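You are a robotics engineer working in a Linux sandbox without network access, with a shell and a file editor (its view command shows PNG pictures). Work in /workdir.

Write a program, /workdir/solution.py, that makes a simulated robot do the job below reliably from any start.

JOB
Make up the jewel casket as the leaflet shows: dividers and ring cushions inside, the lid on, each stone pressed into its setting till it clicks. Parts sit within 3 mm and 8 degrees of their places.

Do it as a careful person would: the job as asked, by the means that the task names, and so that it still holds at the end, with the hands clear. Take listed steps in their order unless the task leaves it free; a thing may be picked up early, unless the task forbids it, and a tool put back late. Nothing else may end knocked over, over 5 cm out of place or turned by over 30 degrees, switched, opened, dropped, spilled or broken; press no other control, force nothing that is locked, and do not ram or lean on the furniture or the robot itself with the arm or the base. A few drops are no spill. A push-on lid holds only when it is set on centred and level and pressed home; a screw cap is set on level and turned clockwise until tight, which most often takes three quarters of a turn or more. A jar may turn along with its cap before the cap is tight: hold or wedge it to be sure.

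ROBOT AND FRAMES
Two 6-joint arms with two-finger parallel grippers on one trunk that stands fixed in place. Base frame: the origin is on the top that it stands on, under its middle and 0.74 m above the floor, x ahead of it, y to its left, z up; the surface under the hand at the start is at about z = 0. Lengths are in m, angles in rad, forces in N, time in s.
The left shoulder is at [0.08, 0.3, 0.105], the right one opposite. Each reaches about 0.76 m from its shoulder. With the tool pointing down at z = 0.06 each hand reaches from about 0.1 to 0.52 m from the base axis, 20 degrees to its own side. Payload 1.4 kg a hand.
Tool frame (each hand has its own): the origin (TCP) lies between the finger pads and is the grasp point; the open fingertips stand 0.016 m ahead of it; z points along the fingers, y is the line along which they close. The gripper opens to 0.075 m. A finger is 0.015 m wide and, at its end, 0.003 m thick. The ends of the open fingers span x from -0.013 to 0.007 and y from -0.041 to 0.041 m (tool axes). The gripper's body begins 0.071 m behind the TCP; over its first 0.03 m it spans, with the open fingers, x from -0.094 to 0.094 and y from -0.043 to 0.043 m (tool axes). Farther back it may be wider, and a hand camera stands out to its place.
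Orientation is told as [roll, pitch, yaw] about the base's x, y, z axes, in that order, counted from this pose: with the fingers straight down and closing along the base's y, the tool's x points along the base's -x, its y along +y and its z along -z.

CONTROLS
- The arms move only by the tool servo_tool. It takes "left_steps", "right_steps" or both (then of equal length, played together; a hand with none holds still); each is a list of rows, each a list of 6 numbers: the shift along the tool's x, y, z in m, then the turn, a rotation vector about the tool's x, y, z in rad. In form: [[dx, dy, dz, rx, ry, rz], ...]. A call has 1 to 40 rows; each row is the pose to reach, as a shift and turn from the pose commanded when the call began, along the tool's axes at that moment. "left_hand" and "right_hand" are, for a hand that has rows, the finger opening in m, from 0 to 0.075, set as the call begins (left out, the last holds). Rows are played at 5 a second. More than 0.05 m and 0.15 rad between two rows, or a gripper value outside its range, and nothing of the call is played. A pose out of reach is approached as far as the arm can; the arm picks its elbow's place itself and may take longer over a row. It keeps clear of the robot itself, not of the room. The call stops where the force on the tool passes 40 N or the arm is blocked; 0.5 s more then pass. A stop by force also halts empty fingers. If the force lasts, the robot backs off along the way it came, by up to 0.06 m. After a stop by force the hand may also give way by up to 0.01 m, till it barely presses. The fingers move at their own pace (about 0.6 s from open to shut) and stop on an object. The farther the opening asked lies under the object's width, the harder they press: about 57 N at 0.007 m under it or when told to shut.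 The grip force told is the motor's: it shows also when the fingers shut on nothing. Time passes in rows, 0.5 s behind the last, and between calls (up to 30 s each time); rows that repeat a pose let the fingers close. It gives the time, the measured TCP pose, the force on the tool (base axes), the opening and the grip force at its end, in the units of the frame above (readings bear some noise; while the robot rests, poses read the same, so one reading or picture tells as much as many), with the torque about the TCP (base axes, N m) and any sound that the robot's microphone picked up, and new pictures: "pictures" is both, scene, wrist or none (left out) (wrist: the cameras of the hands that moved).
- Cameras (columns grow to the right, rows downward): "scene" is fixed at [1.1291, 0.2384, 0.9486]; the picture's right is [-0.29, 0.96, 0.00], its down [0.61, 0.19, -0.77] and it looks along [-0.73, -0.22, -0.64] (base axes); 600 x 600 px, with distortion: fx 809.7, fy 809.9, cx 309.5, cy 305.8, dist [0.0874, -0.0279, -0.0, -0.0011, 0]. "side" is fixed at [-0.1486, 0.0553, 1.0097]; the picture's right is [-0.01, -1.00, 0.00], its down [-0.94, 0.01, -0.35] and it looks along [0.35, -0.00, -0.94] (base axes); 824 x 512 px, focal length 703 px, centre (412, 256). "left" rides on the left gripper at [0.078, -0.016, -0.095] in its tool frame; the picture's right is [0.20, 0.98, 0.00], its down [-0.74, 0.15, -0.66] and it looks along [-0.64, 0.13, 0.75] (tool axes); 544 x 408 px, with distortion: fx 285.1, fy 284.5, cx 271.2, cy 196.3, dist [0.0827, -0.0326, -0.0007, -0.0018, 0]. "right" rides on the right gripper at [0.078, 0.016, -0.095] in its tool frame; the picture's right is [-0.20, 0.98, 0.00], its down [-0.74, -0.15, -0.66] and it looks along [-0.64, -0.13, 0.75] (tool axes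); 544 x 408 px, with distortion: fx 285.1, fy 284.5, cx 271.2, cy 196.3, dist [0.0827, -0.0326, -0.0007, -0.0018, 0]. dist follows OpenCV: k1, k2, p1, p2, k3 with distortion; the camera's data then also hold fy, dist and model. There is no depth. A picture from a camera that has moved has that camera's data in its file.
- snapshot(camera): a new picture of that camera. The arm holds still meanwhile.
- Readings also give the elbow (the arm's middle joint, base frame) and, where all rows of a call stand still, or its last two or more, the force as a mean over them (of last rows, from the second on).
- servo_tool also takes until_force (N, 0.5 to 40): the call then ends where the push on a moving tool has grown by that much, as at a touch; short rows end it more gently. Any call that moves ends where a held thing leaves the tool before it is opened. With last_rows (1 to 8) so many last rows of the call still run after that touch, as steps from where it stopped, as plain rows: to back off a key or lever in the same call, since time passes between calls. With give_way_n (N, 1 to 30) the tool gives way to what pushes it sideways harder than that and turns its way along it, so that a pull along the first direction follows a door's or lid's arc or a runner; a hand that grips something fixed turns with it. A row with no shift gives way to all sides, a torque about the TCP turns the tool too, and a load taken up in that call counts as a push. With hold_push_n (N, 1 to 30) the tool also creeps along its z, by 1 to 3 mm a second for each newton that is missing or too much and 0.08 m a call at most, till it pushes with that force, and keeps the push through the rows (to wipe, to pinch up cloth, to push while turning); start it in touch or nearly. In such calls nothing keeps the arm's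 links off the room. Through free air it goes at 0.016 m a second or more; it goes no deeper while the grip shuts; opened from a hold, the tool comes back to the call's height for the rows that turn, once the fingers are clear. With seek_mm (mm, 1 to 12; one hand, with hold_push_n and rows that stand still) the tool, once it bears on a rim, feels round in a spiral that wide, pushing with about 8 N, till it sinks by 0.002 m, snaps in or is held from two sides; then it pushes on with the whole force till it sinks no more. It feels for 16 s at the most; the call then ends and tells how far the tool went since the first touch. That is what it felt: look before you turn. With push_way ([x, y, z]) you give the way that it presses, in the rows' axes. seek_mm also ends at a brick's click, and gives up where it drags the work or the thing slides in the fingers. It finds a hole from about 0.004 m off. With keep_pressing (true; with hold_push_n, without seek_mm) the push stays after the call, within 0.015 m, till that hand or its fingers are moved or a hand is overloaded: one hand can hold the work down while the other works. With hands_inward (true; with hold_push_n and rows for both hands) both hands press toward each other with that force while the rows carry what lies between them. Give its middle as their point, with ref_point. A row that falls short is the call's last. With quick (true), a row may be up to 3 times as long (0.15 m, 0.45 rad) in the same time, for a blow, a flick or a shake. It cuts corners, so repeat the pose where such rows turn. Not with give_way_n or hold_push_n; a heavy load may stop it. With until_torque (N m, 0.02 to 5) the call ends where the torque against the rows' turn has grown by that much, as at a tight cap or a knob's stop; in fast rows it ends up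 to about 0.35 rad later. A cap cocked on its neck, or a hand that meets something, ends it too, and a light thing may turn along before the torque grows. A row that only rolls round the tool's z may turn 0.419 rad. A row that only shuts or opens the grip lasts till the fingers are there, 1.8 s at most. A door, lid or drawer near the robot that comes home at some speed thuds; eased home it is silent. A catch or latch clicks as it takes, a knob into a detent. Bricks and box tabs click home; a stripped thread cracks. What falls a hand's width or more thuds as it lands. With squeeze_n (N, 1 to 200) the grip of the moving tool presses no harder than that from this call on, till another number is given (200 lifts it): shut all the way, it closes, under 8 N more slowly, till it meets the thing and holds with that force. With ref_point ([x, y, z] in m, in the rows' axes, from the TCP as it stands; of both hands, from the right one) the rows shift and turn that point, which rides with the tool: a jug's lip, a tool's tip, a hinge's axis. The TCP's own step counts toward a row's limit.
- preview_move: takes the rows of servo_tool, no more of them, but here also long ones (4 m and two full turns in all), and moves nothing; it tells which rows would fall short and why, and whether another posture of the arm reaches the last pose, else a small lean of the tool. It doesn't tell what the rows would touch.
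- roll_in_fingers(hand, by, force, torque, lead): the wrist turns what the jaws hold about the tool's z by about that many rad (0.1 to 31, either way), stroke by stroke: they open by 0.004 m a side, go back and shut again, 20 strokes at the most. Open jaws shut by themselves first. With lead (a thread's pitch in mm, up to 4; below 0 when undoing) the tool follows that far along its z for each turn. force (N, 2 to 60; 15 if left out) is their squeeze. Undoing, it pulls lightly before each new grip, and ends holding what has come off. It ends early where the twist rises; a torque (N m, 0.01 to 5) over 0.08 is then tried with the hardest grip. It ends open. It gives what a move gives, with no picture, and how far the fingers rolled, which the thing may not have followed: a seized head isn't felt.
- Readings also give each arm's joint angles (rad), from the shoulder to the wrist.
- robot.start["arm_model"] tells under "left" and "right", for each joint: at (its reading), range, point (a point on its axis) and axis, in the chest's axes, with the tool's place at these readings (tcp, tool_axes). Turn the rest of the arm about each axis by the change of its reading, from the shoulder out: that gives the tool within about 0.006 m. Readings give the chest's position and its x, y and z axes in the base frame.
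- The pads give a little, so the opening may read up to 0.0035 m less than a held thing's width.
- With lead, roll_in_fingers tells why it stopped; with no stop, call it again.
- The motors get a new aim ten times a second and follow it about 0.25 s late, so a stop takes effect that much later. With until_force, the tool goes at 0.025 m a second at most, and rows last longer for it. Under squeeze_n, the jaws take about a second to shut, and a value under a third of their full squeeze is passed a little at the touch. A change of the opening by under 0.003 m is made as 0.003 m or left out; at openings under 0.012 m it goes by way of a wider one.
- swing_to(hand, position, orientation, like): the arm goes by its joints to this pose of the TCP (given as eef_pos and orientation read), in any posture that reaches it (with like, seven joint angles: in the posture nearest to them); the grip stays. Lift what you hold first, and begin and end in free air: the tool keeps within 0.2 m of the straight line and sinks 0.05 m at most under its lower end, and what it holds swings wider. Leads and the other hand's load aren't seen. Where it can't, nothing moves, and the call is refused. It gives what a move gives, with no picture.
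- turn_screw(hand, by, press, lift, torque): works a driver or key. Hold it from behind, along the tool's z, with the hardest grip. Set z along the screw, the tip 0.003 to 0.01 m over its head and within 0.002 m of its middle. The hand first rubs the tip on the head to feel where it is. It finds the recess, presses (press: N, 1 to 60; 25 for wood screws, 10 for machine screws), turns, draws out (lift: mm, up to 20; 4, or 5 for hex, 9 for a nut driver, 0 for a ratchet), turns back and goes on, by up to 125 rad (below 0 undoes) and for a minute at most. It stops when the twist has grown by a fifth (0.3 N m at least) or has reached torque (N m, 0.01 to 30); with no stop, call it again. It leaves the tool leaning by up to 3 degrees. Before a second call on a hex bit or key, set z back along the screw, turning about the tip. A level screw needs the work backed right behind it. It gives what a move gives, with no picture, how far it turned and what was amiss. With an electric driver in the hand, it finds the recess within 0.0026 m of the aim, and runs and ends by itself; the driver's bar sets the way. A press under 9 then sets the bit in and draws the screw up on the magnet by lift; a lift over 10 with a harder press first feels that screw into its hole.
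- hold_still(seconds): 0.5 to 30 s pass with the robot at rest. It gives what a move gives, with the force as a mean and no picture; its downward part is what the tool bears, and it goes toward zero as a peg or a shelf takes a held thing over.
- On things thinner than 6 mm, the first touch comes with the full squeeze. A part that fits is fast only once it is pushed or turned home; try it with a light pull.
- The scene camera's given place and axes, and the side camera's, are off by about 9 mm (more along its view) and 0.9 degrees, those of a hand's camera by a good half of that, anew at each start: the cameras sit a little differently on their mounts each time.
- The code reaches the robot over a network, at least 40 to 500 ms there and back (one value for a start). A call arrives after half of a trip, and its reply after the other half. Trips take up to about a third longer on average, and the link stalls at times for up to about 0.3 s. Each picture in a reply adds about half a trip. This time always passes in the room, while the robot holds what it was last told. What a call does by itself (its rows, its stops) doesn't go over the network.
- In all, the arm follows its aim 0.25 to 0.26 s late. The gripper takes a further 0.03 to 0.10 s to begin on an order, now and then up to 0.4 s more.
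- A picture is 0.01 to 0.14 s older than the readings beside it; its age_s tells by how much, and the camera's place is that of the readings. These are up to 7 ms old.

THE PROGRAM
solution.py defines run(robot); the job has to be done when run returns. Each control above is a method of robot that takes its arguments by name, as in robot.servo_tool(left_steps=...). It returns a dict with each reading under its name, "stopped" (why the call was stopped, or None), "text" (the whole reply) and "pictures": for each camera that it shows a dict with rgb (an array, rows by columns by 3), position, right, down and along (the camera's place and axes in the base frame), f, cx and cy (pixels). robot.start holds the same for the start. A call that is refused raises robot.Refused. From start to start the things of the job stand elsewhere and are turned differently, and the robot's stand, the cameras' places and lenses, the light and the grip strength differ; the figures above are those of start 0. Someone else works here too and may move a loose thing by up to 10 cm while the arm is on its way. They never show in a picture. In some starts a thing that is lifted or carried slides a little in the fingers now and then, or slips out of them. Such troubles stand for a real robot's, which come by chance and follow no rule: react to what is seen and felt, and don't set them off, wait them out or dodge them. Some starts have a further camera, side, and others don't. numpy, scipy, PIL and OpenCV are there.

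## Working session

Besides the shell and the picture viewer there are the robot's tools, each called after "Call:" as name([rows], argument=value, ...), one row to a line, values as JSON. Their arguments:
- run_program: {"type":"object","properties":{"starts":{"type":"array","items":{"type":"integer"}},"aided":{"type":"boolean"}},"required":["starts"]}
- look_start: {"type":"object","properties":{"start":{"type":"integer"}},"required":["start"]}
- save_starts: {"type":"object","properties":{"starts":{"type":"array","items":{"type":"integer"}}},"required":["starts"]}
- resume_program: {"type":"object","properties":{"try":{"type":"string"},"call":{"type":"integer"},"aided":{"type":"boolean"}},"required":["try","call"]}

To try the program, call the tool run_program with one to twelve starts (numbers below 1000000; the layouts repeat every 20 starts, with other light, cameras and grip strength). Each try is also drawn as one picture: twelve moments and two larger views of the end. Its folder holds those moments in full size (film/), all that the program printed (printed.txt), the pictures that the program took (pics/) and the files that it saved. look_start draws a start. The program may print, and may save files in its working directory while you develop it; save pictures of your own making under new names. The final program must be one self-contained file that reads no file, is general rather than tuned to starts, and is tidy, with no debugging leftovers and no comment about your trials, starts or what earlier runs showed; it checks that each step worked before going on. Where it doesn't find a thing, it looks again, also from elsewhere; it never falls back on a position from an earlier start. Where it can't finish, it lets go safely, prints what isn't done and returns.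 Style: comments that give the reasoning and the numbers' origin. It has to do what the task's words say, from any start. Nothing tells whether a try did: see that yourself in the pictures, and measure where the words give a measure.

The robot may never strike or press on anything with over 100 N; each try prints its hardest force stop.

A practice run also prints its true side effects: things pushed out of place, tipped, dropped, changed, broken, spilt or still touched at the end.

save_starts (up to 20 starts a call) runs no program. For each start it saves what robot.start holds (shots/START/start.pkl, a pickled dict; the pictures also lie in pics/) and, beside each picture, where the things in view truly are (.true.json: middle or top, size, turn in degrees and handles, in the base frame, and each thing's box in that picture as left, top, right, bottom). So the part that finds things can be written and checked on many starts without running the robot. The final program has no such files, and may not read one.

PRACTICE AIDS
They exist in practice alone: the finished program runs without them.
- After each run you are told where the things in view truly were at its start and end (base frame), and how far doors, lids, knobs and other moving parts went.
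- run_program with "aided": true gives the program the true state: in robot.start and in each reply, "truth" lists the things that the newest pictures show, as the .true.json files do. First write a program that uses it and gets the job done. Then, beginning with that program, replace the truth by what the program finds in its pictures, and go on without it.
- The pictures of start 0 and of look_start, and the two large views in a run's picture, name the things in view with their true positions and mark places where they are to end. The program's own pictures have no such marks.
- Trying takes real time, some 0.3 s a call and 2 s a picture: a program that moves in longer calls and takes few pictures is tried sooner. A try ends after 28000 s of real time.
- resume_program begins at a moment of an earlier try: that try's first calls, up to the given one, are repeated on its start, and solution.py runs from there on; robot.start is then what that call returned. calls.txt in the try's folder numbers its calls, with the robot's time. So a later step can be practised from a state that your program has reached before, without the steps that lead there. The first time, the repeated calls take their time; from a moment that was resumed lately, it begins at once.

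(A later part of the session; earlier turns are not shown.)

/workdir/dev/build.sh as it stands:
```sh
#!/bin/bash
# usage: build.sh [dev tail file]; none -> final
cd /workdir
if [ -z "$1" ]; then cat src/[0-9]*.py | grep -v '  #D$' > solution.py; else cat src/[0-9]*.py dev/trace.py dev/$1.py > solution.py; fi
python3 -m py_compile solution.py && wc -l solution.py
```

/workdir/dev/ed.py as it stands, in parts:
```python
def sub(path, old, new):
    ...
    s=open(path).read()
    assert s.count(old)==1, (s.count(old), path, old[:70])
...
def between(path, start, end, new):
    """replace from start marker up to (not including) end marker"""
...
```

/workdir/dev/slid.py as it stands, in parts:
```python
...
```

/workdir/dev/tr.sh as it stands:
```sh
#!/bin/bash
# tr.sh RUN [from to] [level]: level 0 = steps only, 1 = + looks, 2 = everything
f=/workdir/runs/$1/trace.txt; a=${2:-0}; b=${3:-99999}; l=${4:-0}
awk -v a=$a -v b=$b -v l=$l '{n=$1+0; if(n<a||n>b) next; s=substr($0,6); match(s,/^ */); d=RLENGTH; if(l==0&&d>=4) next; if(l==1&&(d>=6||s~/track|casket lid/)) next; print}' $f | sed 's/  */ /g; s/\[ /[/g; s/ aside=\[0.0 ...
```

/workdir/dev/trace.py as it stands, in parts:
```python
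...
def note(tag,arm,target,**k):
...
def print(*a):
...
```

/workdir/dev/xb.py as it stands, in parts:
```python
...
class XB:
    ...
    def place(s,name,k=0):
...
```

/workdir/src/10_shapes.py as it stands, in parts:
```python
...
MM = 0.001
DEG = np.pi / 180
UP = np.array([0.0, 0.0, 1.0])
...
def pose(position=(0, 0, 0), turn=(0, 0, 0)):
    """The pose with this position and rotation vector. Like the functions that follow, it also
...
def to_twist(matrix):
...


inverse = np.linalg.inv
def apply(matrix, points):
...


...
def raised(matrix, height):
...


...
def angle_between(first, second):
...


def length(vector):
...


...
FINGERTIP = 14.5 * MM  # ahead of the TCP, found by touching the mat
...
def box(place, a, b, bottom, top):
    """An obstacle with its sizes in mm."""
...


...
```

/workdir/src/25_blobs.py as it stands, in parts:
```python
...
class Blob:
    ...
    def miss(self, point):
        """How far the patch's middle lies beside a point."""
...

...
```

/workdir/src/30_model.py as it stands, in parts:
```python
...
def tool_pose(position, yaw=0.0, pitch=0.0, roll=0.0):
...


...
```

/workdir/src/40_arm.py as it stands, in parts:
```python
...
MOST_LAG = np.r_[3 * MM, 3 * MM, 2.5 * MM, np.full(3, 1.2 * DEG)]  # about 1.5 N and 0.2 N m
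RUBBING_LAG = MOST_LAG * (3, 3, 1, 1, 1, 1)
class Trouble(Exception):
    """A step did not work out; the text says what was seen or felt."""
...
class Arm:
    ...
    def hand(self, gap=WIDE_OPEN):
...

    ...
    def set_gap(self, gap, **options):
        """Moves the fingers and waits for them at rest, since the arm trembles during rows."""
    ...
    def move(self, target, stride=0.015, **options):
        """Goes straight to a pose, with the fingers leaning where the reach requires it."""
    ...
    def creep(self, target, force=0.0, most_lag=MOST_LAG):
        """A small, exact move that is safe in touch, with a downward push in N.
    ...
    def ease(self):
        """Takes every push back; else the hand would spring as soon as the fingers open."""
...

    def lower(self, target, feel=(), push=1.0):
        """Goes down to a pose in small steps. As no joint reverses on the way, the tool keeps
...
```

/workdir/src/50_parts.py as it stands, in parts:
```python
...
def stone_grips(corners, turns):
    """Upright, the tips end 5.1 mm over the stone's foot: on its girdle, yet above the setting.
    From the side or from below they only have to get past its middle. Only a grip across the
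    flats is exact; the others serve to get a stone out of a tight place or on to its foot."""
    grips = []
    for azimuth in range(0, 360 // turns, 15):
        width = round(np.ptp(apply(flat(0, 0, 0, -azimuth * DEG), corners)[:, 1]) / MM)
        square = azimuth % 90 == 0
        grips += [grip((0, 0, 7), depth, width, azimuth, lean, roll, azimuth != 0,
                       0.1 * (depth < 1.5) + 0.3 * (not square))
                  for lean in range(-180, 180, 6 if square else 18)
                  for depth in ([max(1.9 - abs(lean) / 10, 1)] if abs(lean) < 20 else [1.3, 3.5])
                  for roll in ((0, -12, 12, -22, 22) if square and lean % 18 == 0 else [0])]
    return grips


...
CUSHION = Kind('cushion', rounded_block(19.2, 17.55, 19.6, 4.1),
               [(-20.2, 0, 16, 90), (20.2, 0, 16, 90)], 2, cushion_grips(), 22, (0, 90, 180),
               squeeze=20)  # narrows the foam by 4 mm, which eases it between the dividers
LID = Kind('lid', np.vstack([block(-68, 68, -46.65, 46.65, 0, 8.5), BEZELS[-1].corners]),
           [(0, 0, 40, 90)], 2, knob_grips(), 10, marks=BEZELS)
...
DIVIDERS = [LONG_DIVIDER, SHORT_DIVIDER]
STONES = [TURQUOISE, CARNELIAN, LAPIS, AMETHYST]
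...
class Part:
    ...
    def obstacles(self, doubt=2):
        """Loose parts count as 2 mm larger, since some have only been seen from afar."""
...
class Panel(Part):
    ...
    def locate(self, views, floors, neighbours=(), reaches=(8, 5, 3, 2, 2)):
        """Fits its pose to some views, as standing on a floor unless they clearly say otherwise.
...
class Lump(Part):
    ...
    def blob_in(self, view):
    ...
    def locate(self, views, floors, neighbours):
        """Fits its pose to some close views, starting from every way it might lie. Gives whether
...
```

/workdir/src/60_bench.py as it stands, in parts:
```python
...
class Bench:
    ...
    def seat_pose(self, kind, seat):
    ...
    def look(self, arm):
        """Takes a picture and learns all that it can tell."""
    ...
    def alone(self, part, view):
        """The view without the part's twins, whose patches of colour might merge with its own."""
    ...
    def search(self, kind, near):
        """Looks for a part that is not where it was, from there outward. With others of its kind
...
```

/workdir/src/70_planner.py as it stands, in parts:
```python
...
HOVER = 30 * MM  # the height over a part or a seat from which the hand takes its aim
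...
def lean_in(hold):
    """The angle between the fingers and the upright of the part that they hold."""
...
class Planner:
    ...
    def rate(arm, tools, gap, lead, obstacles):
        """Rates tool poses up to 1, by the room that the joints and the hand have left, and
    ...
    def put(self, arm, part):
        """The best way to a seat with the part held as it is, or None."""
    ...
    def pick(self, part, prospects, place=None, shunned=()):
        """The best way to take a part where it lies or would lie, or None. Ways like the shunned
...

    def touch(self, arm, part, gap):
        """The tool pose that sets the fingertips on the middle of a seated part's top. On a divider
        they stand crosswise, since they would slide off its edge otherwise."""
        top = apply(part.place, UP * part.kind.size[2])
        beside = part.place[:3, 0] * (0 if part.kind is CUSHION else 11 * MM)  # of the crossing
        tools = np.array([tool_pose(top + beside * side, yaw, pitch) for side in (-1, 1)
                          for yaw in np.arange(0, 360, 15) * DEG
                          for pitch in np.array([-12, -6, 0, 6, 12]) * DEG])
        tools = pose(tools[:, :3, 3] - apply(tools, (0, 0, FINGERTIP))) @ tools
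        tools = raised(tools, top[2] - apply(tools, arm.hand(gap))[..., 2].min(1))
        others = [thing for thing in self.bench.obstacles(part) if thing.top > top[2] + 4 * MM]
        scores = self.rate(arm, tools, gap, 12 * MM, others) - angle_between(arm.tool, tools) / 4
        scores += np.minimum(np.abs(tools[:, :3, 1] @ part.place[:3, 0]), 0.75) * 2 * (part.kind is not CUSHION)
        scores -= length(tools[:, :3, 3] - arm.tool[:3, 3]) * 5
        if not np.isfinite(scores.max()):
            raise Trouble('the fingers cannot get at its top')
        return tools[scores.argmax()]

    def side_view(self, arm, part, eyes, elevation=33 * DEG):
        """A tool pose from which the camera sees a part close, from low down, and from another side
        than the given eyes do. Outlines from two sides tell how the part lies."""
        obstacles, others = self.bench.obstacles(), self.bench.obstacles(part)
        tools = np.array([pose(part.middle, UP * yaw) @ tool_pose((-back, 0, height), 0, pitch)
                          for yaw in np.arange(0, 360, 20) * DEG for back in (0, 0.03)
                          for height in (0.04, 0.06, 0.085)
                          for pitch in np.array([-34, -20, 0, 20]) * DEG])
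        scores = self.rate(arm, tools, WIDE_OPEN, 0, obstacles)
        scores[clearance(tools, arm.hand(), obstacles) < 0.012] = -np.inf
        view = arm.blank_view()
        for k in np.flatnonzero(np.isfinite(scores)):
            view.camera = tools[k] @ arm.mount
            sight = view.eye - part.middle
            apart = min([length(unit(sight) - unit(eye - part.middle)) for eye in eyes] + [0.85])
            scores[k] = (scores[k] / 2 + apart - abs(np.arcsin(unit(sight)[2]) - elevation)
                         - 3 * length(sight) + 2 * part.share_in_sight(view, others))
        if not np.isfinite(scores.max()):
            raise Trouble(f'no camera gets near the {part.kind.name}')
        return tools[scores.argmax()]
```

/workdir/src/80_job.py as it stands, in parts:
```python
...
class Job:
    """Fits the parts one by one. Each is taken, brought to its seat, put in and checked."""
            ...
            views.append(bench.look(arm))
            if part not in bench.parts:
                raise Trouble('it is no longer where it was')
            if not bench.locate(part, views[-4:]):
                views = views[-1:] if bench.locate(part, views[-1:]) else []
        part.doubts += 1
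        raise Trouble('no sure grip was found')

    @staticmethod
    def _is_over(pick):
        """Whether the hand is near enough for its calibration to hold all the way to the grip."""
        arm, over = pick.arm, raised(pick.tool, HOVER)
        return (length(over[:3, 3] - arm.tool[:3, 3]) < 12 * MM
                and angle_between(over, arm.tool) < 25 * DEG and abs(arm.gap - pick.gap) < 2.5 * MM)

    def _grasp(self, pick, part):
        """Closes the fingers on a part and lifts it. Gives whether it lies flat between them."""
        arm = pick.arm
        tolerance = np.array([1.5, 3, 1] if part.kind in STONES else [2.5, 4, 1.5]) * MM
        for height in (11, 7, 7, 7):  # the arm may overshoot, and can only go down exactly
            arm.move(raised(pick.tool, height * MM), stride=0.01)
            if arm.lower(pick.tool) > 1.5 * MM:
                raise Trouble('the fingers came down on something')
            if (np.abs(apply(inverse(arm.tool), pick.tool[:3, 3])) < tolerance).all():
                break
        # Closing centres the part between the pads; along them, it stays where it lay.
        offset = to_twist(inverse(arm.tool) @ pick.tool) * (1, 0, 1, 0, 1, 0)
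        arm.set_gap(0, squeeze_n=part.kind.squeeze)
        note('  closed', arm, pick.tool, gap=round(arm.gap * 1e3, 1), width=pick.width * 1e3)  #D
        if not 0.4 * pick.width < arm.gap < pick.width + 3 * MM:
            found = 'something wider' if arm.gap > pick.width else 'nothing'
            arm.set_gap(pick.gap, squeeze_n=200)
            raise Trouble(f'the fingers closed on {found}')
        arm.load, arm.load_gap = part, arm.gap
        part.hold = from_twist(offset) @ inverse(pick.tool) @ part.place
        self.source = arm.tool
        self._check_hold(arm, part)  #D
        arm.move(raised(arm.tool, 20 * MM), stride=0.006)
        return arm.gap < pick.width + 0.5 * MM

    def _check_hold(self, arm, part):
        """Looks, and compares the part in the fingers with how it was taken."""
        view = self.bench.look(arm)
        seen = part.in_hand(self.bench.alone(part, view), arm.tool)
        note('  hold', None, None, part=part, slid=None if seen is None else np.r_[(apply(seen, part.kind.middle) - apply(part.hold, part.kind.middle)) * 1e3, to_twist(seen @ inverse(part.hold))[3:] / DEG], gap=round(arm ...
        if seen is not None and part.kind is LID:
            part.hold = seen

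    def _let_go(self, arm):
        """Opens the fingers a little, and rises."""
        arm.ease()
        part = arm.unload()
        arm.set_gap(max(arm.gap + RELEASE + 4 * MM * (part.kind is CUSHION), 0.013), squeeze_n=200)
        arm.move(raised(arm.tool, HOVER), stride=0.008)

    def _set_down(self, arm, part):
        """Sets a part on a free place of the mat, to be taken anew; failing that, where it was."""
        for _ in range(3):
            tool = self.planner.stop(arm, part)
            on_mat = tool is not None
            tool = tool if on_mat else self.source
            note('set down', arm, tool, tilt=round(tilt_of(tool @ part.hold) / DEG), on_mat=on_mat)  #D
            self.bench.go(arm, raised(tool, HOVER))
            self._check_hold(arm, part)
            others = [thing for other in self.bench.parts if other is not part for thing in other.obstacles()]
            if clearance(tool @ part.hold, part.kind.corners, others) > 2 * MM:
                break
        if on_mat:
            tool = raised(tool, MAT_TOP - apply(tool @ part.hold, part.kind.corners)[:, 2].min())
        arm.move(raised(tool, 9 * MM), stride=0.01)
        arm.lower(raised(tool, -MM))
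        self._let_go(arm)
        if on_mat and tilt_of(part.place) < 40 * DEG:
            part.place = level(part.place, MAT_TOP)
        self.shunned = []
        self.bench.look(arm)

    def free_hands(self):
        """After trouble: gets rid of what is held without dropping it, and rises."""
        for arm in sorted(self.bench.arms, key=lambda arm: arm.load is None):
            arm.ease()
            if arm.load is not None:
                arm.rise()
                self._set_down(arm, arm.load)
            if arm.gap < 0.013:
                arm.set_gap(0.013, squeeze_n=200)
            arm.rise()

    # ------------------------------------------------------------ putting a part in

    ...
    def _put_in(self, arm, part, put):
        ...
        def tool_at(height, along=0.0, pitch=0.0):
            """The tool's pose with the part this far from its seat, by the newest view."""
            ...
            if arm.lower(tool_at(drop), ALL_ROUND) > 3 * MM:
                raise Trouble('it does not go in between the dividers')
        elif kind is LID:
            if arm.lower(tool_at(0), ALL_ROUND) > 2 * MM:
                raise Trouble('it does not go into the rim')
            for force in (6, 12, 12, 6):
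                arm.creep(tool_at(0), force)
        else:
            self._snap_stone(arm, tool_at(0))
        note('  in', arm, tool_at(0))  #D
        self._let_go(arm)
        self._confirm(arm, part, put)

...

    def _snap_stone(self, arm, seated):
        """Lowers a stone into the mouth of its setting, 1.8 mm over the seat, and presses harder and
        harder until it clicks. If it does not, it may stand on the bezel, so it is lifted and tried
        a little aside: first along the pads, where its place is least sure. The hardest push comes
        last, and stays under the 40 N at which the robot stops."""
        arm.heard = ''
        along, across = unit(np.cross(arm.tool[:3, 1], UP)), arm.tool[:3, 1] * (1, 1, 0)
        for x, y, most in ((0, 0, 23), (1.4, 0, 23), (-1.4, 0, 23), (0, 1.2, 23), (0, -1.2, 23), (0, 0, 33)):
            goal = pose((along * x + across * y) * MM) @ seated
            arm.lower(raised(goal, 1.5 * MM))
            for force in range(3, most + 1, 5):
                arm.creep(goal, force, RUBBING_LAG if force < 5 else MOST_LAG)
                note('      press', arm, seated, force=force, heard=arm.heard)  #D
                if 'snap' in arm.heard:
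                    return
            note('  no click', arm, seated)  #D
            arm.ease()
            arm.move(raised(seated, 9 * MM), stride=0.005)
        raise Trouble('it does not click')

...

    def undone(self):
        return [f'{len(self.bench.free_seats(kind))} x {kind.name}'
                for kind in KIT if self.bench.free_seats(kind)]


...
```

```bash
cd /workdir; dev/tr.sh 020_start9 770 1075 1 | grep -v -E "mount|in hand|wider" | cut -c1-150 | head -75
```

```text
 773 done est[29.4 0.8 55.4] y90 t0 true[29 1 57] y89 t0
 773 ** carnelian: fitted
 773 take kind=lapis at=[10.8 108.0 19.0]
 773 pick r d[17.2 -101.7 36.2] r[-9.3 -1.9 0.0] at[28 6 98] est[10.8 108.0 19.0] y0 t0 true[12 107 19] y140 t0 score=3.98 lean=0 gap=30.0
 778 locate kind=lapis planes=[36] cost=10 margin=24 tilt=0
 778 pick l d[-40.3 339.0 100.4] r[-0.2 -0.4 -14.6] at[-29 446 162] est[11.6 107.5 19.0] y48 t0 true[12 107 19] y140 t0 score=3.97 lean=0 gap=30.0
 785 locate kind=lapis planes=[36, 36] cost=16 margin=71 tilt=0
 785 pick l d[1.1 -2.4 2.5] r[-0.2 -0.3 -0.1] at[13 105 64] est[12.0 107.2 18.9] y48 t0 true[12 107 19] y140 t0 score=4.0 lean=0 gap=30.0
 793 closed l d[0.1 0.4 -1.9] r[0.1 0.1 -0.0] at[12 108 30] gap=12.8 width=14.0
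 795 hold est[12.1 111.3 16.6] y48 t0 true[12 108 19] y138 t1 slid=[-0.5 0.2 -0.3 -0.5 2.9 0.3] gap=12.8
 796 put l d[12.1 147.5 -22.7] r[-0.2 0.2 -131.8] at[11 112 46] seat=0
 802 hold est[-1.1 -36.0 87.9] y180 t0 true[-1 -36 89] y-90 t1 slid=[-0.6 0.1 0.3 -0.6 3.3 0.2] gap=12.8
 805 hold est[-1.8 -34.4 68.8] y180 t1 true[-1 -35 70] y-90 t1 slid=[-0.3 0.1 -0.2 -0.6 4.1 0.3] gap=12.8
 815 no click l d[-4.2 2.8 -6.4] r[0.6 0.5 -0.0] at[-5 -32 63]
 823 no click l d[-5.5 2.7 -4.2] r[0.7 0.9 0.0] at[-6 -32 65]
 830 no click l d[-6.4 3.4 -4.9] r[0.6 1.4 0.0] at[-7 -32 64]
 837 no click l d[-7.2 3.9 -9.0] r[0.9 1.2 -0.0] at[-8 -31 60]
 844 no click l d[-6.9 4.2 -10.6] r[0.8 1.3 0.1] at[-7 -31 59]
 853 no click l d[-2.0 0.2 -3.0] r[-0.3 -0.3 0.1] at[-2 -35 66]
 855 ** lapis: it does not click
 857 put l d[-0.8 -77.3 46.3] r[-0.1 -1.9 -91.0] at[-2 -40 116] seat=1
 861 hold est[-1.9 37.4 87.2] y-90 t1 true[-3 38 91] y0 t10 slid=[-2.1 -0.0 0.0 0.0 3.8 0.3] gap=13.0
 864 hold est[-0.2 36.1 71.5] y-89 t0 true[-1 36 75] y0 t11 slid=[-1.9 0.1 -0.5 -0.2 4.7 0.3] gap=13.0
 877 no click l d[-0.8 -0.1 -3.8] r[0.1 0.3 0.1] at[-1 37 65]
 887 no click l d[-1.4 -1.0 -4.1] r[-0.2 0.2 -0.0] at[-2 36 65]
 896 no click l d[-0.7 -0.0 -4.3] r[0.0 0.3 -0.0] at[-1 37 65]
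 904 no click l d[-0.9 -0.3 -4.4] r[-0.2 0.3 0.1] at[-1 36 64]
 911 no click l d[-2.7 -0.5 -5.0] r[0.2 0.2 -0.2] at[-3 36 64]
 920 no click l d[-3.3 0.5 -10.5] r[0.5 0.8 -0.1] at[-4 37 58]
 922 ** lapis: it does not click
 924 set down l d[-84.9 -243.2 65.2] r[-1.8 4.1 -130.0] at[-5 37 97] tilt=0 on_mat=True
 929 hold est[80.3 279.7 50.3] y40 t1 true[81 280 54] y130 t10 slid=[-1.8 0.1 -0.7 -0.5 2.5 0.3] gap=12.8
 940 take kind=lapis at=[81.0 281.3 19.0]
 940 pick l d[-1.2 -1.1 -4.3] r[0.0 0.4 -0.1] at[80 280 57] est[81.0 281.3 19.0] y40 t0 true[83 282 19] y130 t0 score=4.0 lean=0 gap=30.0
 945 locate kind=lapis planes=[36] cost=10 margin=18 tilt=0
 945 pick l d[-1.6 -0.5 0.3] r[-21.0 -39.6 -136.9] at[80 280 62] est[81.8 281.0 19.0] y42 t0 true[83 282 19] y130 t0 score=3.88 lean=0 gap=30.0
 950 locate kind=lapis planes=[36, 36] cost=18 margin=36 tilt=0
 950 pick l d[2.0 -0.6 1.5] r[-0.3 -0.4 3.4] at[84 282 63] est[81.8 282.2 19.2] y39 t0 true[83 282 19] y130 t0 score=3.99 lean=0 gap=30.0
 958 closed l d[0.5 -0.3 -1.2] r[-0.0 -0.2 0.3] at[82 282 31] gap=12.8 width=14.0
 960 hold est[82.3 281.0 18.1] y40 t0 true[83 281 19] y129 t0 slid=[-0.5 0.2 -0.4 -0.7 3.2 0.4] gap=12.8
 961 put l d[82.6 245.9 -20.5] r[0.3 0.5 129.4] at[82 282 48] seat=1
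 966 hold est[-0.6 35.8 87.2] y-90 t0 true[-2 36 88] y0 t0 slid=[-0.7 0.1 0.1 -0.6 2.5 0.2] gap=12.8
 969 hold est[-0.6 36.7 69.3] y-90 t0 true[-1 37 70] y0 t1 slid=[-0.6 0.0 0.0 0.1 2.1 -0.0] gap=12.8
 980 no click l d[-0.8 -0.5 -3.5] r[0.2 0.5 -0.0] at[-1 35 65]
 991 no click l d[-1.2 -1.4 -4.0] r[-0.2 0.2 0.1] at[-1 34 64]
 999 no click l d[-1.1 -0.9 -4.1] r[0.1 0.4 -0.0] at[-1 35 64]
1006 no click l d[-1.8 0.5 -5.2] r[-0.2 0.2 0.1] at[-2 36 63]
1013 no click l d[-3.1 0.5 -5.4] r[0.1 0.3 -0.2] at[-3 36 63]
1022 no click l d[-3.0 0.7 -10.5] r[0.5 0.8 0.1] at[-3 37 58]
1024 ** lapis: it does not click
1026 put l d[-3.9 2.1 23.9] r[3.7 2.9 -0.1] at[-4 38 92] seat=1
1031 hold est[-0.1 36.8 87.6] y-90 t0 true[-1 37 88] y0 t1 slid=[-0.6 0.1 0.2 -0.5 2.5 0.1] gap=12.8
1034 hold est[-0.4 38.8 71.4] y-90 t0 true[-1 39 72] y0 t1 slid=[-0.5 0.0 0.2 -0.1 2.7 0.2] gap=12.8
1047 no click l d[-0.4 -0.4 -3.5] r[0.4 0.4 -0.1] at[-1 36 65]
1049 !! heard=snap
1050 in l d[-0.3 -0.6 -0.8] r[0.1 0.2 -0.1] at[-1 35 67]
1056 done est[-0.3 37.2 56.2] y90 t0 true[-1 37 56] y0 t0
1056 ** lapis: fitted
1056 take kind=lapis at=[7.1 -276.9 19.0]
1056 pick r d[-52.6 -76.9 100.4] r[-0.7 -0.3 -33.9] at[-45 -354 162] est[7.1 -276.9 19.0] y0 t0 true[9 -277 19] y142 t0 score=3.93 lean=0 gap=30.0
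1062 locate kind=lapis planes=[36] cost=5 margin=33 tilt=0
1062 pick r d[-1.0 -0.0 -1.3] r[31.0 -14.5 29.4] at[8 -276 60] est[9.2 -276.4 19.0] y50 t0 true[9 -277 19] y142 t0 score=3.91 lean=0 gap=30.0
1067 locate kind=lapis planes=[36, 36] cost=12 margin=54 tilt=0
1067 pick r d[2.8 0.6 2.1] r[-0.0 -0.3 -2.0] at[12 -276 64] est[9.1 -276.8 19.0] y52 t0 true[9 -277 19] y142 t0 score=4.0 lean=0 gap=30.0
1075 closed r d[-1.1 0.7 -0.5] r[0.3 0.1 0.2] at[8 -276 31] gap=12.8 width=14.0
```

```bash
cd /workdir && dev/tr.sh 020_start10 595 690 1 | grep -v -E "mount|in hand|wider" | cut -c1-150 | head -24; echo ...; dev/tr.sh 020_start10 1060 1165 1 | grep -v -E "mount|in hand|wider" | cut -c1-150 | head -24; grep -E "top excess|cushion" runs/020_start10/trace.txt | grep -E "top|fitted" | cut -c1-60
```

```text
 598 !! heard=snap
 598 in r d[0.3 2.1 -2.7] r[0.5 0.1 -0.1] at[-29 -43 66]
 604 done est[-29.6 -50.5 56.2] y90 t0 true[-30 -51 56] y-58 t0
 604 ** turquoise: fitted
 604 take kind=turquoise at=[-27.5 -329.1 7.0]
 604 pick r d[-1.1 285.2 44.8] r[-4.7 -33.9 -161.6] at[-29 -44 94] est[-27.5 -329.1 7.0] y0 t0 true[-28 -329 7] y-132 t0 score=3.88 lean=0 gap=30.0
 609 locate kind=turquoise planes=[36] cost=8 margin=13 tilt=0
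 609 pick r d[1.5 -0.9 -1.4] r[-27.7 -26.1 90.6] at[-27 -329 48] est[-28.7 -328.6 7.1] y-4 t0 true[-28 -329 7] y-132 t0 score=3.88 lean=0 gap=30.0
 614 locate kind=turquoise planes=[36, 36] cost=45 margin=47 tilt=0
 614 pick r d[-1.2 0.9 2.4] r[-0.1 0.1 -1.0] at[-30 -329 52] est[-28.4 -329.9 7.1] y27 t0 true[-28 -329 7] y-132 t0 score=4.0 lean=0 gap=30.0
 623 closed r d[-0.2 0.2 -1.0] r[-0.2 -0.0 0.2] at[-29 -330 19] gap=12.3 width=14.0
 625 hold est[-28.8 -330.1 6.9] y27 t0 true[-28 -329 7] y-132 t0 slid=[-0.2 0.1 0.6 -0.2 -1.6 -0.0] gap=12.3
 626 put r d[0.1 -378.7 -32.1] r[-0.2 0.3 -92.9] at[-30 -329 36] seat=3
 631 hold est[-28.8 49.8 87.0] y120 t0 true[-30 50 87] y-39 t0 slid=[1.0 0.0 1.6 -0.2 -3.3 -0.0] gap=12.3
 634 hold est[-29.8 48.9 71.9] y120 t0 true[-31 49 72] y-39 t0 slid=[0.7 -0.0 0.2 0.0 0.2 0.0] gap=12.5
 648 no click r d[1.3 -0.3 -3.1] r[-0.5 0.1 -0.1] at[-29 49 65]
 655 no click r d[1.2 -0.2 -3.9] r[-0.4 0.2 0.0] at[-29 49 64]
 662 no click r d[0.7 -1.2 -5.0] r[-0.6 -0.1 -0.0] at[-30 48 63]
 669 no click r d[0.6 -0.5 -5.3] r[-0.7 0.4 -0.0] at[-30 49 63]
 676 no click r d[0.3 -1.6 -5.6] r[-0.4 0.1 0.0] at[-30 48 63]
 685 no click r d[-0.6 -1.5 -10.4] r[-0.7 0.3 -0.1] at[-31 48 58]
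 687 ** turquoise: it does not click
 689 put r d[-59.9 96.2 22.5] r[-2.9 2.5 30.3] at[-32 46 91] seat=0
...
1060 hold est[-1.1 35.6 86.5] y-180 t0 true[-1 35 87] y0 t0 slid=[-0.5 -0.1 0.1 0.4 0.8 -0.3] gap=12.7
1063 hold est[-1.3 36.6 72.7] y-180 t0 true[-2 37 73] y0 t0 slid=[-0.4 -0.0 0.1 -0.1 0.3 0.1] gap=12.7
1074 !! heard=snap
1074 in r d[-0.5 1.4 -2.3] r[-0.1 0.4 0.0] at[-1 37 66]
1080 done est[-0.8 35.6 56.3] y90 t0 true[-1 36 56] y0 t0
1080 ** lapis: fitted
1080 take kind=lapis at=[73.0 107.4 19.0]
1080 pick r d[-73.1 -70.6 32.4] r[-0.6 0.3 0.2] at[0 37 94] est[73.0 107.4 19.0] y0 t0 true[74 109 19] y85 t0 score=4.0 lean=0 gap=30.0
1085 locate kind=lapis planes=[36] cost=15 margin=16 tilt=0
1085 pick r d[-1.1 -1.0 0.3] r[-1.1 -34.1 4.5] at[73 108 62] est[73.7 109.1 19.0] y-5 t0 true[74 109 19] y85 t0 score=3.93 lean=0 gap=30.0
1090 locate kind=lapis planes=[36, 36] cost=22 margin=31 tilt=0
1090 pick r d[-2.3 0.2 0.5] r[0.1 0.2 0.3] at[72 109 62] est[74.1 109.0 19.0] y-5 t0 true[74 109 19] y85 t0 score=4.0 lean=0 gap=30.0
1096 closed r d[-0.1 -1.1 -0.7] r[-0.1 0.0 -0.3] at[74 108 31] gap=12.7 width=14.0
1098 hold est[74.6 107.6 19.3] y-5 t0 true[74 108 19] y85 t1 slid=[0.3 -0.0 1.2 -0.2 6.1 0.0] gap=12.7
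1099 put r d[74.5 144.5 -15.3] r[0.5 -0.2 -95.6] at[74 108 53] seat=0
1104 hold est[-0.3 -35.5 89.4] y90 t0 true[-1 -36 89] y-180 t1 slid=[0.2 0.1 0.9 0.1 1.1 0.2] gap=12.7
1107 hold est[-0.7 -35.9 69.9] y90 t0 true[-1 -37 69] y-180 t0 slid=[0.6 -0.2 0.4 0.2 1.8 0.2] gap=12.7
1120 no click r d[-1.2 1.6 -2.8] r[0.3 0.4 0.1] at[-2 -35 65]
1128 no click r d[-0.7 2.8 -3.0] r[0.2 0.2 -0.2] at[-1 -34 65]
1135 no click r d[-2.6 2.1 -4.4] r[0.2 0.6 -0.2] at[-3 -35 63]
1142 no click r d[-2.4 2.9 -4.3] r[0.0 0.4 -0.0] at[-3 -34 64]
1149 no click r d[-2.4 1.9 -5.9] r[0.0 1.2 -0.0] at[-3 -35 62]
1158 no click r d[-3.1 1.9 -9.3] r[-0.1 1.0 0.0] at[-4 -35 59]
1160 ** lapis: it does not click
 126   top excess=-2.2
 202   top excess=-1.8
 292   top excess=-1.6
 402   top excess=-1.6
 402 ** cushion: fitted
 461   top excess=-1.9
 461 ** cushion: fitted
```

```bash
cd /workdir && dev/tr.sh 020_start9 969 1050 2 | grep -E "press|lower|!!|click" | awk '$1<985 || ($1>1012 && $1<1024) || $1>1034' | cut -c1-110; dev/tr.sh 020_start10 634 648 2 | grep -E "press|lower|!!|click" | cut -c1-110
```

```text
 970 lower l d[0.2 -0.0 9.7] r[-0.2 -0.1 -0.0] F[1.2 -3.8 1.1] sunk=2.0
 971 lower l d[-0.1 0.5 6.5] r[-0.0 -0.0 -0.0] F[0.9 -0.7 -0.6] sunk=3.1
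 972 lower l d[0.2 0.3 3.5] r[-0.2 -0.0 -0.0] F[0.1 0.0 -0.2] sunk=3.0
 973 lower l d[-0.0 0.2 3.2] r[-0.1 -0.1 -0.0] F[-1.7 2.1 -0.5] sunk=0.3
 974 lower l d[0.2 -0.0 3.4] r[-0.2 -0.2 0.0] F[0.7 -1.8 0.3] sunk=-0.1
 975 lower l d[-0.1 0.1 -1.5] r[0.2 0.3 0.2] F[-2.0 3.5 -0.5] sunk=4.7
 976 press l d[-0.3 -0.3 0.0] r[0.1 0.1 0.1] F[2.6 -4.0 3.5] force=3 heard=
 977 press l d[-0.3 -0.2 -1.2] r[0.1 0.2 -0.0] F[-0.1 -0.9 8.6] force=8 heard=
 978 press l d[-1.2 -0.5 -1.8] r[-0.1 0.2 -0.1] F[2.4 -3.3 11.9] force=13 heard=
 979 press l d[-1.0 -0.2 -2.8] r[-0.1 0.2 0.0] F[1.2 -0.4 15.7] force=18 heard=
 980 press l d[-0.8 -0.5 -3.5] r[0.2 0.5 -0.0] F[-0.5 -0.5 19.2] force=23 heard=
 980 no click l d[-0.8 -0.5 -3.5] r[0.2 0.5 -0.0] at[-1 35 65]
 983 lower l d[0.1 0.5 3.1] r[-0.1 0.1 -0.1] F[-0.3 0.6 -0.4] sunk=1.4
 984 lower l d[0.1 0.4 2.4] r[-0.1 0.1 -0.1] F[-0.2 0.9 0.6] sunk=0.7
1013 press l d[-3.1 0.5 -5.4] r[0.1 0.3 -0.2] F[0.7 -1.7 25.3] force=23 heard=
1013 no click l d[-3.1 0.5 -5.4] r[0.1 0.3 -0.2] at[-3 36 63]
1016 press l d[-1.3 -0.7 -2.1] r[0.1 0.3 -0.2] F[0.9 -2.5 11.2] force=3 heard=
1017 press l d[-1.3 -0.2 -2.5] r[-0.6 -0.1 0.0] F[-0.5 -2.0 13.6] force=8 heard=
1018 press l d[-1.6 -0.8 -3.1] r[-0.2 0.3 -0.1] F[0.2 -0.8 17.8] force=13 heard=
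1019 press l d[-1.5 -0.5 -4.0] r[-0.2 0.4 -0.1] F[-1.3 -1.7 22.6] force=18 heard=
1020 press l d[-2.4 0.5 -5.7] r[0.1 0.6 0.0] F[0.7 -1.0 26.8] force=23 heard=
1021 press l d[-2.9 0.6 -9.6] r[0.6 1.0 -0.0] F[0.6 -2.0 29.9] force=28 heard=
1022 press l d[-3.0 0.7 -10.5] r[0.5 0.8 0.1] F[0.7 -3.9 37.1] force=33 heard=
1022 no click l d[-3.0 0.7 -10.5] r[0.5 0.8 0.1] at[-3 37 58]
1035 lower l d[-0.1 0.6 13.2] r[-0.1 -0.2 0.2] F[-0.5 0.6 -0.8] sunk=0.5
1036 lower l d[1.1 -0.2 12.3] r[-0.4 -0.3 0.0] F[-1.5 2.2 -0.7] sunk=1.0
1037 lower l d[-0.0 -0.3 9.7] r[0.0 0.1 0.0] F[-0.3 0.1 -0.6] sunk=2.5
1038 lower l d[-0.0 -0.1 7.0] r[0.0 0.1 0.0] F[0.3 0.4 0.2] sunk=2.8
1039 lower l d[0.1 -0.2 4.7] r[0.0 0.1 0.0] F[0.4 -0.3 0.8] sunk=2.3
1040 lower l d[0.0 -0.6 2.8] r[-0.1 0.1 -0.0] F[-0.3 -1.2 0.1] sunk=1.9
1041 lower l d[-0.0 0.1 0.9] r[0.0 0.1 -0.0] F[0.4 -0.1 0.0] sunk=1.9
1042 lower l d[-0.6 0.3 -1.0] r[0.1 0.1 -0.1] F[-1.5 2.3 0.1] sunk=1.9
1043 press l d[-0.2 0.1 -0.1] r[-0.0 -0.1 -0.0] F[1.5 -1.6 5.4] force=3 heard=
1044 press l d[-0.4 0.4 -0.8] r[0.0 0.1 -0.0] F[-0.2 0.0 7.5] force=8 heard=
1045 press l d[-0.4 0.0 -1.3] r[0.0 0.1 -0.1] F[0.1 0.6 12.4] force=13 heard=
1046 press l d[-0.3 -0.2 -2.7] r[0.2 0.3 -0.0] F[1.5 -2.3 15.9] force=18 heard=
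1047 press l d[-0.4 -0.4 -3.5] r[0.4 0.4 -0.1] F[0.4 -2.0 20.8] force=23 heard=
1047 no click l d[-0.4 -0.4 -3.5] r[0.4 0.4 -0.1] at[-1 36 65]
1049 !! heard=snap
1050 press l d[-0.3 -0.6 -0.8] r[0.1 0.2 -0.1] F[1.8 -1.8 4.2] force=3 heard=snap
 635 lower r d[0.2 0.3 11.5] r[0.0 -0.0 0.0] F[0.2 0.5 0.9] sunk=2.5
 636 lower r d[0.2 0.2 9.8] r[0.0 -0.0 0.0] F[-0.2 -1.0 0.3] sunk=1.7
 637 lower r d[-0.6 -0.6 6.4] r[-0.1 0.0 0.0] F[0.4 0.1 0.7] sunk=3.4
 638 lower r d[0.7 0.4 5.6] r[0.1 -0.1 0.1] F[-0.3 -0.4 -0.1] sunk=0.8
 639 lower r d[-0.1 0.2 2.7] r[0.0 -0.1 0.1] F[-0.6 -0.1 0.2] sunk=2.9
 640 lower r d[-0.7 0.4 1.6] r[0.1 0.2 0.1] F[-0.4 0.3 1.2] sunk=1.1
 641 lower r d[-0.5 0.1 1.4] r[0.2 0.1 0.0] F[1.7 1.8 2.7] sunk=0.2
 642 lower r d[-0.5 0.0 1.3] r[0.2 0.1 0.0] F[-0.4 1.1 1.6] sunk=0.1
 643 lower r d[-0.6 0.1 1.0] r[-0.0 0.2 -0.0] F[-1.4 -1.4 2.3] sunk=0.2
 644 press r d[-0.9 0.2 2.3] r[-0.0 0.1 0.0] F[1.2 -0.1 6.3] force=3 heard=
 645 press r d[-0.4 0.1 1.7] r[-0.1 0.2 -0.1] F[1.1 0.5 10.9] force=8 heard=
 646 press r d[-0.2 -0.0 0.6] r[-0.0 -0.1 0.0] F[1.1 1.1 14.4] force=13 heard=
 647 press r d[1.6 -0.5 -2.7] r[-0.1 -0.2 0.1] F[-0.3 1.0 18.6] force=18 heard=
 648 press r d[1.3 -0.3 -3.1] r[-0.5 0.1 -0.1] F[0.3 -0.7 20.0] force=23 heard=
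 648 no click r d[1.3 -0.3 -3.1] r[-0.5 0.1 -0.1] at[-29 49 65]
```

```bash
cd /workdir && cat > dev/press.py <<'E'
import sys,glob,re,numpy as np
np.set_printoptions(suppress=True,linewidth=200,precision=1,floatmode='fixed')
R=[]
for pat in sys.argv[1:]:
  for f in sorted(glob.glob(f'/workdir/runs/{pat}*/trace.txt')):
    cur=None
    for l in open(f):
        g=lambda k:np.array([float(x) for x in re.search(k+r'\[(.*?)\]',l).group(1).split()])
        t=l[5:]
        if t.startswith('take'): kind=l.split('kind=')[1][:4]
        if t.startswith('  pick'): lean=int(l.split('lean=')[1].split()[0])
        if t.startswith('  closed'): dz=g(' d')[2]; first=True
        if t.startswith('put') and first and kind in('turq','carn','lapi','amet'): cur=dict(id=f.split('/')[3][1:3]+'/'+f.split('/')[3][9:]+':'+l.split()[0],kind=kind,dz=dz,lean=lean,P=[],ok=None); first=False
        if cur and t.startswith('  hold') and 'true[' in l: cur['e']=g('est')-g('true')
        if cur and t.startswith('      press'):
            cur['P'].append(np.r_[g(' d'),g(' F')[2]])
            if 'snap' in l: cur['ok']=True
        if cur and (cur['ok'] or 'no click' in t or len(cur['P'])>=5): R.append(cur); cur=None
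R.sort(key=lambda r:r['dz'])
ok=[r for r in R if r['ok']]
print(len(R),'presses',len(ok),'ok; dz of ok',np.percentile([r['dz'] for r in ok],[0,10,50,90,100]),'F at click',np.percentile([r['P'][-1][3] for r in ok],[0,10,50,90,100]),'z at click',np.percentile([r['P'][-1][2] for r in ok],[0,10,50,90,100]))
for r in R:
    if not r['ok'] or (r['dz']<-1.3 and len(sys.argv)>3): print('ok' if r['ok'] else 'NO',r['id'],r['kind'],'dz',r['dz'],'lean',r['lean'],'e',r.get('e'),'first',r['P'][0][:3],'z',np.array(r['P'])[:,2],'F',r['P'][-1][3])
E
python3 dev/press.py 013 019 020
```

```text
84 presses 74 ok; dz of ok [-1.3 -0.9 -0.3  0.3  1.8] F at click [ 9.0 14.0 16.6 18.6 19.5] z at click [-5.3 -3.7 -2.0 -0.6  0.3]
NO 20/9:796 lapi dz -1.9 lean 0 e [-0.8  0.6 -1.2] first [-0.7  0.2 -0.8] z [-0.8 -1.8 -3.3 -4.3 -6.4] F 20.8
NO 20/11:862 lapi dz -1.2 lean 0 e [ 0.6  0.1 -0.9] first [-0.3  0.1 -0.6] z [-0.6 -1.3 -1.6 -2.8 -3.3] F 22.4
NO 20/9:961 lapi dz -1.2 lean 0 e [ 0.4 -0.3 -0.7] first [-0.3 -0.3  0.0] z [ 0.0 -1.2 -1.8 -2.8 -3.5] F 19.2
NO 20/10:626 turq dz -1.0 lean 0 e [ 1.2 -0.1 -0.1] first [-0.9  0.2  2.3] z [ 2.3  1.7  0.6 -2.7 -3.1] F 20.0
NO 20/9:662 carn dz -0.9 lean 0 e [ 0.0  1.5 -0.5] first [-0.3 -0.4  2.0] z [ 2.0  1.7  1.4 -0.2 -1.1] F 26.4
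NO 13/1:624 turq dz -0.7 lean 0 e [ 0.9  0.8 -0.2] first [0.1 0.6 2.2] z [ 2.2  1.4  0.2 -3.8 -4.5] F 20.2
NO 20/10:1099 lapi dz -0.7 lean 0 e [0.3 1.1 0.9] first [-0.6 -0.0  3.0] z [ 3.0  2.4  1.3 -1.6 -2.8] F 24.5
NO 13/4:965 lapi dz -0.6 lean 0 e [ 0.6  2.6 -0.4] first [-0.1  0.8 -1.3] z [-1.3 -1.8 -3.4 -3.7 -4.8] F 19.4
NO 20/7:593 turq dz -0.4 lean 0 e [-0.6 -0.2 -1.7] first [ 0.4 -0.1 -0.6] z [-0.6 -0.8 -1.1 -2.0 -2.0] F 22.2
NO 13/1:526 turq dz 0.0 lean 18 e [-0.4  0.9  1.2] first [-0.4  0.2  1.8] z [ 1.8  0.5 -1.2 -2.6 -5.2] F 20.5
```

```bash
cd /workdir && cat > tmp/c6.py <<'E'
import sys,glob,re,numpy as np
R=[]
for pat in ('013','019','020'):
  for f in sorted(glob.glob(f'/workdir/runs/{pat}*/trace.txt')):
    cur=None
    for l in open(f):
        g=lambda k:np.array([float(x) for x in re.search(k+r'\[(.*?)\]',l).group(1).split()])
        t=l[5:]
        if t.startswith('take'): kind=l.split('kind=')[1][:4]; cur=None
        if t.startswith('      lower'): before=g(' d')
        if t.startswith('  closed') and kind in('turq','carn','lapi','amet'): cur=[before,g(' d'),[]]; R.append(cur)
        if cur and t.startswith('  hold') and 'true[' in l and g('true')[2]>60: cur[2].append((g('est')-g('true'))[2])
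        if 'press' in t: cur=None
R=[r for r in R if r[2]]
c=np.array([r[1][2]-r[0][2] for r in R]); e=np.array([np.mean(r[2]) for r in R]); k=np.abs(e)<3
print(len(R),'change during closing mean %.2f sd %.2f'%(c.mean(),c.std()),'e mean %.2f sd %.2f'%(e[k].mean(),e[k].std()),'slope',np.polyfit(c[k],e[k],1).round(2),'sd after',(e-c)[k].std().round(2))
E
python3 tmp/c6.py; python3 dev/slid.py 020 019 | cut -c1-120
```

```text
84 change during closing mean -0.22 sd 0.45 e mean -0.01 sd 0.66 slope [0.86 0.18] sd after 0.54
long divider 17 med [-0.3  0.0 -0.4  0.0  0.1  0.0] p90 [0.5 0.3 1.2 0.1 0.6 0.0]
short divider 30 med [ 0.0  0.0 -0.6  0.0  0.3  0.0] p90 [0.9 0.2 1.2 0.2 0.8 0.0]
cushion 34 med [-1.1  0.0  1.4 -1.1 -0.8 -1.1] p90 [ 5.7  0.4  2.7  8.2 12.9  7.8]
      20/10:358 [-2.7 -0.0  2.7 -2.1 -2.4 -3.7] est-true [-0.5 -1.0 -0.2]
      20/10:364 [  2.7  -0.6   0.3   1.0 -10.6   5.9] est-true [-1.1  0.3 -0.3]
      20/10:367 [ 6.0  0.3 -6.1  4.8 -1.2  2.6] est-true [-0.3 -0.2 -0.1]
      20/10:422 [-2.0 -0.0  2.6  0.3 -1.6  0.6] est-true [-0.6 -0.7  0.4]
      20/10:431 [  5.0  -0.2   1.3  -1.1 -21.9  -7.9] est-true [-0.2  0.3 -0.1]
lid 15 med [ 0.0  0.0  0.0  0.0 -0.1  0.0] p90 [0.4 0.2 0.4 0.2 0.3 0.2]
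turquoise 70 med [ 0.2  0.0  0.0  0.1 -0.6  0.0] p90 [1.0 0.2 0.8 0.6 3.6 0.2]
carnelian 36 med [-0.5 -0.1  0.3  0.2  2.5  0.0] p90 [1.5 0.4 1.4 0.9 6.2 0.6]
      19/6:987 [ 1.7 -0.1  1.8  1.7 -1.0 -0.6] est-true [-2.2 -2.5 -0.7]
lapis 44 med [-0.4  0.0  0.3  0.1  2.0  0.0] p90 [1.0 0.2 0.7 0.6 3.7 0.3]
      20/9:795 [-0.5  0.2 -0.3 -0.5  2.9  0.3] est-true [ 0.1  3.3 -2.4]
amethyst 19 med [ 0.0  0.0 -0.2  0.0 -0.8  0.0] p90 [0.9 0.2 0.7 0.6 3.0 0.2]
```

```bash
cd /workdir && python3 - <<'E'
import sys; sys.path.insert(0,'dev')
from ed import *
sub(50,"Upright, the tips end 5.1 mm over the stone's foot: on its girdle, yet above the setting.","Upright, the tips end 5.7 mm over the stone's foot: on its girdle, yet above the setting.")
sub(50,"for depth in ([max(1.9 - abs(lean) / 10, 1)] if abs(lean) < 20 else [1.3, 3.5])","for depth in ([max(1.3 - abs(lean) / 10, 0.4)] if abs(lean) < 20 else [1.3, 3.5])")
sub(50,"0.1 * (depth < 1.5) + 0.3 * (not square))","0.1 * (abs(lean) > 20 and depth < 2) + 0.3 * (not square))")
sub(80,'''        # Closing centres the part between the pads; along them, it stays where it lay.
        offset = to_twist(inverse(arm.tool) @ pick.tool) * (1, 0, 1, 0, 1, 0)
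        arm.set_gap(0,''','''        arm.set_gap(0,''')
sub(80,'''        arm.load, arm.load_gap = part, arm.gap
''','''        # Closing centres the part between the pads; along them, it stays where it lay.
        offset = to_twist(inverse(arm.tool) @ pick.tool) * (1, 0, 1, 0, 1, 0)
        arm.load, arm.load_gap = part, arm.gap
''')
sub(80,'''            self._snap_stone(arm, tool_at(0))
''','''            arm.heard = ''
            arm.lower(tool_at(1.5 * MM))  # the mouth of the setting holds it 1.8 mm over its seat
            self._press_till_click(arm, tool_at(0), 23)
''')
between(80,'''    def _snap_stone(''','''    def undone(''','''    @staticmethod
    def _press_till_click(arm, goal, most):
        """Presses harder and harder, in steps of 5 N. The robot itself stops at 40 N."""
        for force in range(3, most + 1, 5):
            if 'snap' not in arm.heard:
                arm.creep(goal, force, RUBBING_LAG if force < 5 else MOST_LAG)
                note('      press', arm, goal, force=force, heard=arm.heard)  #D
        if 'snap' not in arm.heard: note('  no click', arm, goal)  #D

    # ------------------------------------------------------------ checking a part

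    def _confirm(self, arm, part, put):
        """Counts a part as fitted once touch, sight or sound shows it in its seat."""
        seat = self.bench.seat_pose(part.kind, put.seat) @ put.turn
        if part.kind is LID:
            self._confirm_lid(arm, part, seat)
        elif part.kind in STONES:
            self._confirm_stone(arm, part, put.seat)
        else:
            part.place = seat
            excess = self._press_top(arm, part)
            if not -4 * MM < excess < 1.5 * MM:
                raise Trouble(f'its top is {excess / MM:.0f} mm off')
            part.place = seat
        part.seat = put.seat

    def _confirm_lid(self, arm, part, seat):
        if not part.locate([self.bench.look(arm)], [box(seat, 1, 1, -1, 0)]):
            raise Trouble('it is not to be seen on the casket')
        note('  lid', None, None, off=to_twist(inverse(seat) @ part.place) * np.r_[[1e3] * 3, [1 / DEG] * 3])  #D
        if length(part.place[:3, 3] - seat[:3, 3]) > 2.5 * MM or angle_between(part.place, seat) > 2 * DEG:
            raise Trouble('it does not sit in the rim')
        self.bench.lid = part

    def _confirm_stone(self, arm, part, seat):
        """A stone that has not clicked yet, as when the fingertips met the bezel first, is pressed
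        on its top. If it lies at its full depth and stays silent under the hardest push, pulling
        at it would only lift the lid."""
        bench = self.bench
        for pressed in (False, True):
            part.seat, part.place = seat, bench.seat_pose(part.kind, seat)
            blob = part.blob_in(bench.alone(part, bench.look(arm)))
            note('  done', None, None, part=part, miss=blob and round(blob.miss(part.middle) * 1e3, 1))  #D
            if blob and 'snap' in arm.heard:
                return
            if not blob or blob.miss(part.middle) > 3 * MM:
                break
            if not pressed:
                part.seat = None
                excess = self._press_top(arm, part)
            elif excess < -0.5 * MM:
                print(f'{part.kind.name}: no click was heard, but it sits at its full depth')
                return
        part.seat = None
        raise Trouble('it has not clicked into its setting')

    def _press_top(self, arm, part):
        """Presses a part home with the fingertips. Gives how much higher than due its top was;
        the arm's flex makes that read 1 to 2 mm low."""
        gap = 0.016 if part.kind is CUSHION else 0.0
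        tool = self.planner.touch(arm, part, gap)
        arm.move(raised(tool, HOVER), stride=0.01, gap=gap)
        self.bench.look(arm)
        arm.move(raised(tool, 9 * MM), stride=0.01)
        arm.lower(raised(tool, -5 * MM), push=3)
        excess = arm.tool[2, 3] - tool[2, 3]
        note('  touch', arm, tool, across=round(abs(tool[:3, 1] @ part.place[:3, 0]), 2), excess=round(excess * 1e3, 1))  #D
        if part.kind in STONES:
            self._press_till_click(arm, tool, 33)
        arm.ease()
        arm.move(raised(arm.tool, HOVER), stride=0.01)
        return excess

''')
between(70,'''    def touch(''','''    def side_view(''','''    def touch(self, arm, part, gap):
        """The tool pose that sets the fingertips on the middle of a seated part's top. On a divider
        they stand beside the crossing, and crosswise, since they would slide off its edge."""
        top, along = apply(part.place, UP * part.kind.size[2]), part.place[:3, 0] * (part.kind in DIVIDERS)
        tools = np.array([tool_pose(top + along * side * MM, yaw, pitch) for side in (-11, 11)
                          for yaw in np.arange(0, 360, 15) * DEG for pitch in np.arange(-24, 25, 6) * DEG])
        tools = pose(tools[:, :3, 3] - apply(tools, (MM, 0, FINGERTIP))) @ tools
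        tools = raised(tools, top[2] - apply(tools, arm.hand(gap))[..., 2].min(1))
        others = [thing for thing in self.bench.obstacles(part) if thing.top > top[2] + 4 * MM]
        scores = (self.rate(arm, tools, gap, 12 * MM, others) - 3 * lean_in(tools)
                  + 2 * np.minimum(np.abs(tools[:, :3, 1] @ along), 0.75)
                  - angle_between(arm.tool, tools) / 4 - 5 * length(tools[:, :3, 3] - arm.tool[:3, 3]))
        if not np.isfinite(scores.max()):
            raise Trouble('the fingers cannot get at its top')
        return tools[scores.argmax()]

''')
E
cat > dev/x5.py <<'E'
# full job, but the first press of every second stone is too weak, so that the top press is exercised
_ptc=Job._press_till_click; CNT=[0]
def _weak(arm,goal,most):
    if most==23:
        CNT[0]+=1
        if CNT[0]%3: most=3
    _ptc(arm,goal,most)
Job._press_till_click=staticmethod(_weak)
experiment=_run
E
bash dev/build.sh x5
```

```text
2512 solution.py
```

Call:
run_program(starts=[12], aided=true)

```text
start 12: the program ran to its end; ended at 1197 s after 1028 calls; force stops 0; side effects: none; picture: runs/021_start12/film.png
truly, at the start (base frame, m): long divider middle [0.23, 0.202, 0.023], turned -90.0 degrees; short divider middle [0.325, 0.137, 0.023], turned 0.0 degrees; short divider middle [0.325, 0.192, 0.023], turned 0.0 degrees; ring cushion middle [0.411, 0.336, 0.016], turned 56.0 degrees; ring cushion middle [0.302, 0.284, 0.022], turned -46.0 degrees; casket lid middle [0.377, -0.173, 0.027], turned -90.0 degrees; round turquoise stone middle [0.144, -0.224, 0.007], turned -4.0 degrees; round turquoise stone middle [0.158, -0.141, 0.007], turned -16.0 degrees; round turquoise stone middle [0.379, -0.285, 0.019], turned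 -91.0 degrees; round turquoise stone middle [0.309, -0.096, 0.019], turned 104.0 degrees; oval carnelian stone middle [0.16, -0.003, 0.007], turned -66.0 degrees; oval carnelian stone middle [0.39, -0.318, 0.012], turned 93.0 degrees; square lapis stone middle [0.217, -0.336, 0.007], turned -176.0 degrees; square lapis stone middle [0.308, -0.189, 0.019], turned 41.0 degrees; round amethyst stone middle [0.285, -0.334, 0.007], turned 90.0 degrees; casket body middle [0.315, 0.002, 0.029], turned -90.0 degrees
truly, at the end (base frame, m): long divider middle [0.315, 0.002, 0.027], turned -90.0 degrees; short divider middle [0.315, -0.02, 0.027], turned 0.0 degrees; short divider middle [0.315, 0.024, 0.027], turned 0.0 degrees; ring cushion middle [0.294, 0.003, 0.026], turned 90.0 degrees; ring cushion middle [0.335, 0.003, 0.026], turned -88.0 degrees; casket lid middle [0.315, 0.001, 0.055], turned -90.0 degrees; round turquoise stone middle [0.343, 0.052, 0.056], turned 147.0 degrees; round turquoise stone middle [0.286, -0.049, 0.056], turned 140.0 degrees; round turquoise stone middle [0.285, 0.051, 0.056], turned -59.0 degrees; round turquoise stone middle [0.344, -0.048, 0.056], turned 137.0 degrees; oval carnelian stone middle [0.345, 0.002, 0.056], turned -88.0 degrees; oval carnelian stone middle [0.285, 0.001, 0.056], turned -89.0 degrees; square lapis stone middle [0.314, 0.037, 0.056], turned -91.0 degrees; square lapis stone middle [0.315, -0.035, 0.056], turned 90.0 degrees; round amethyst stone middle [0.315, 0.001, 0.074], turned 179.0 degrees; casket body middle [0.315, 0.002, 0.029], turned -90.0 degrees
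calls 1029 pics 119 cpu 58
```

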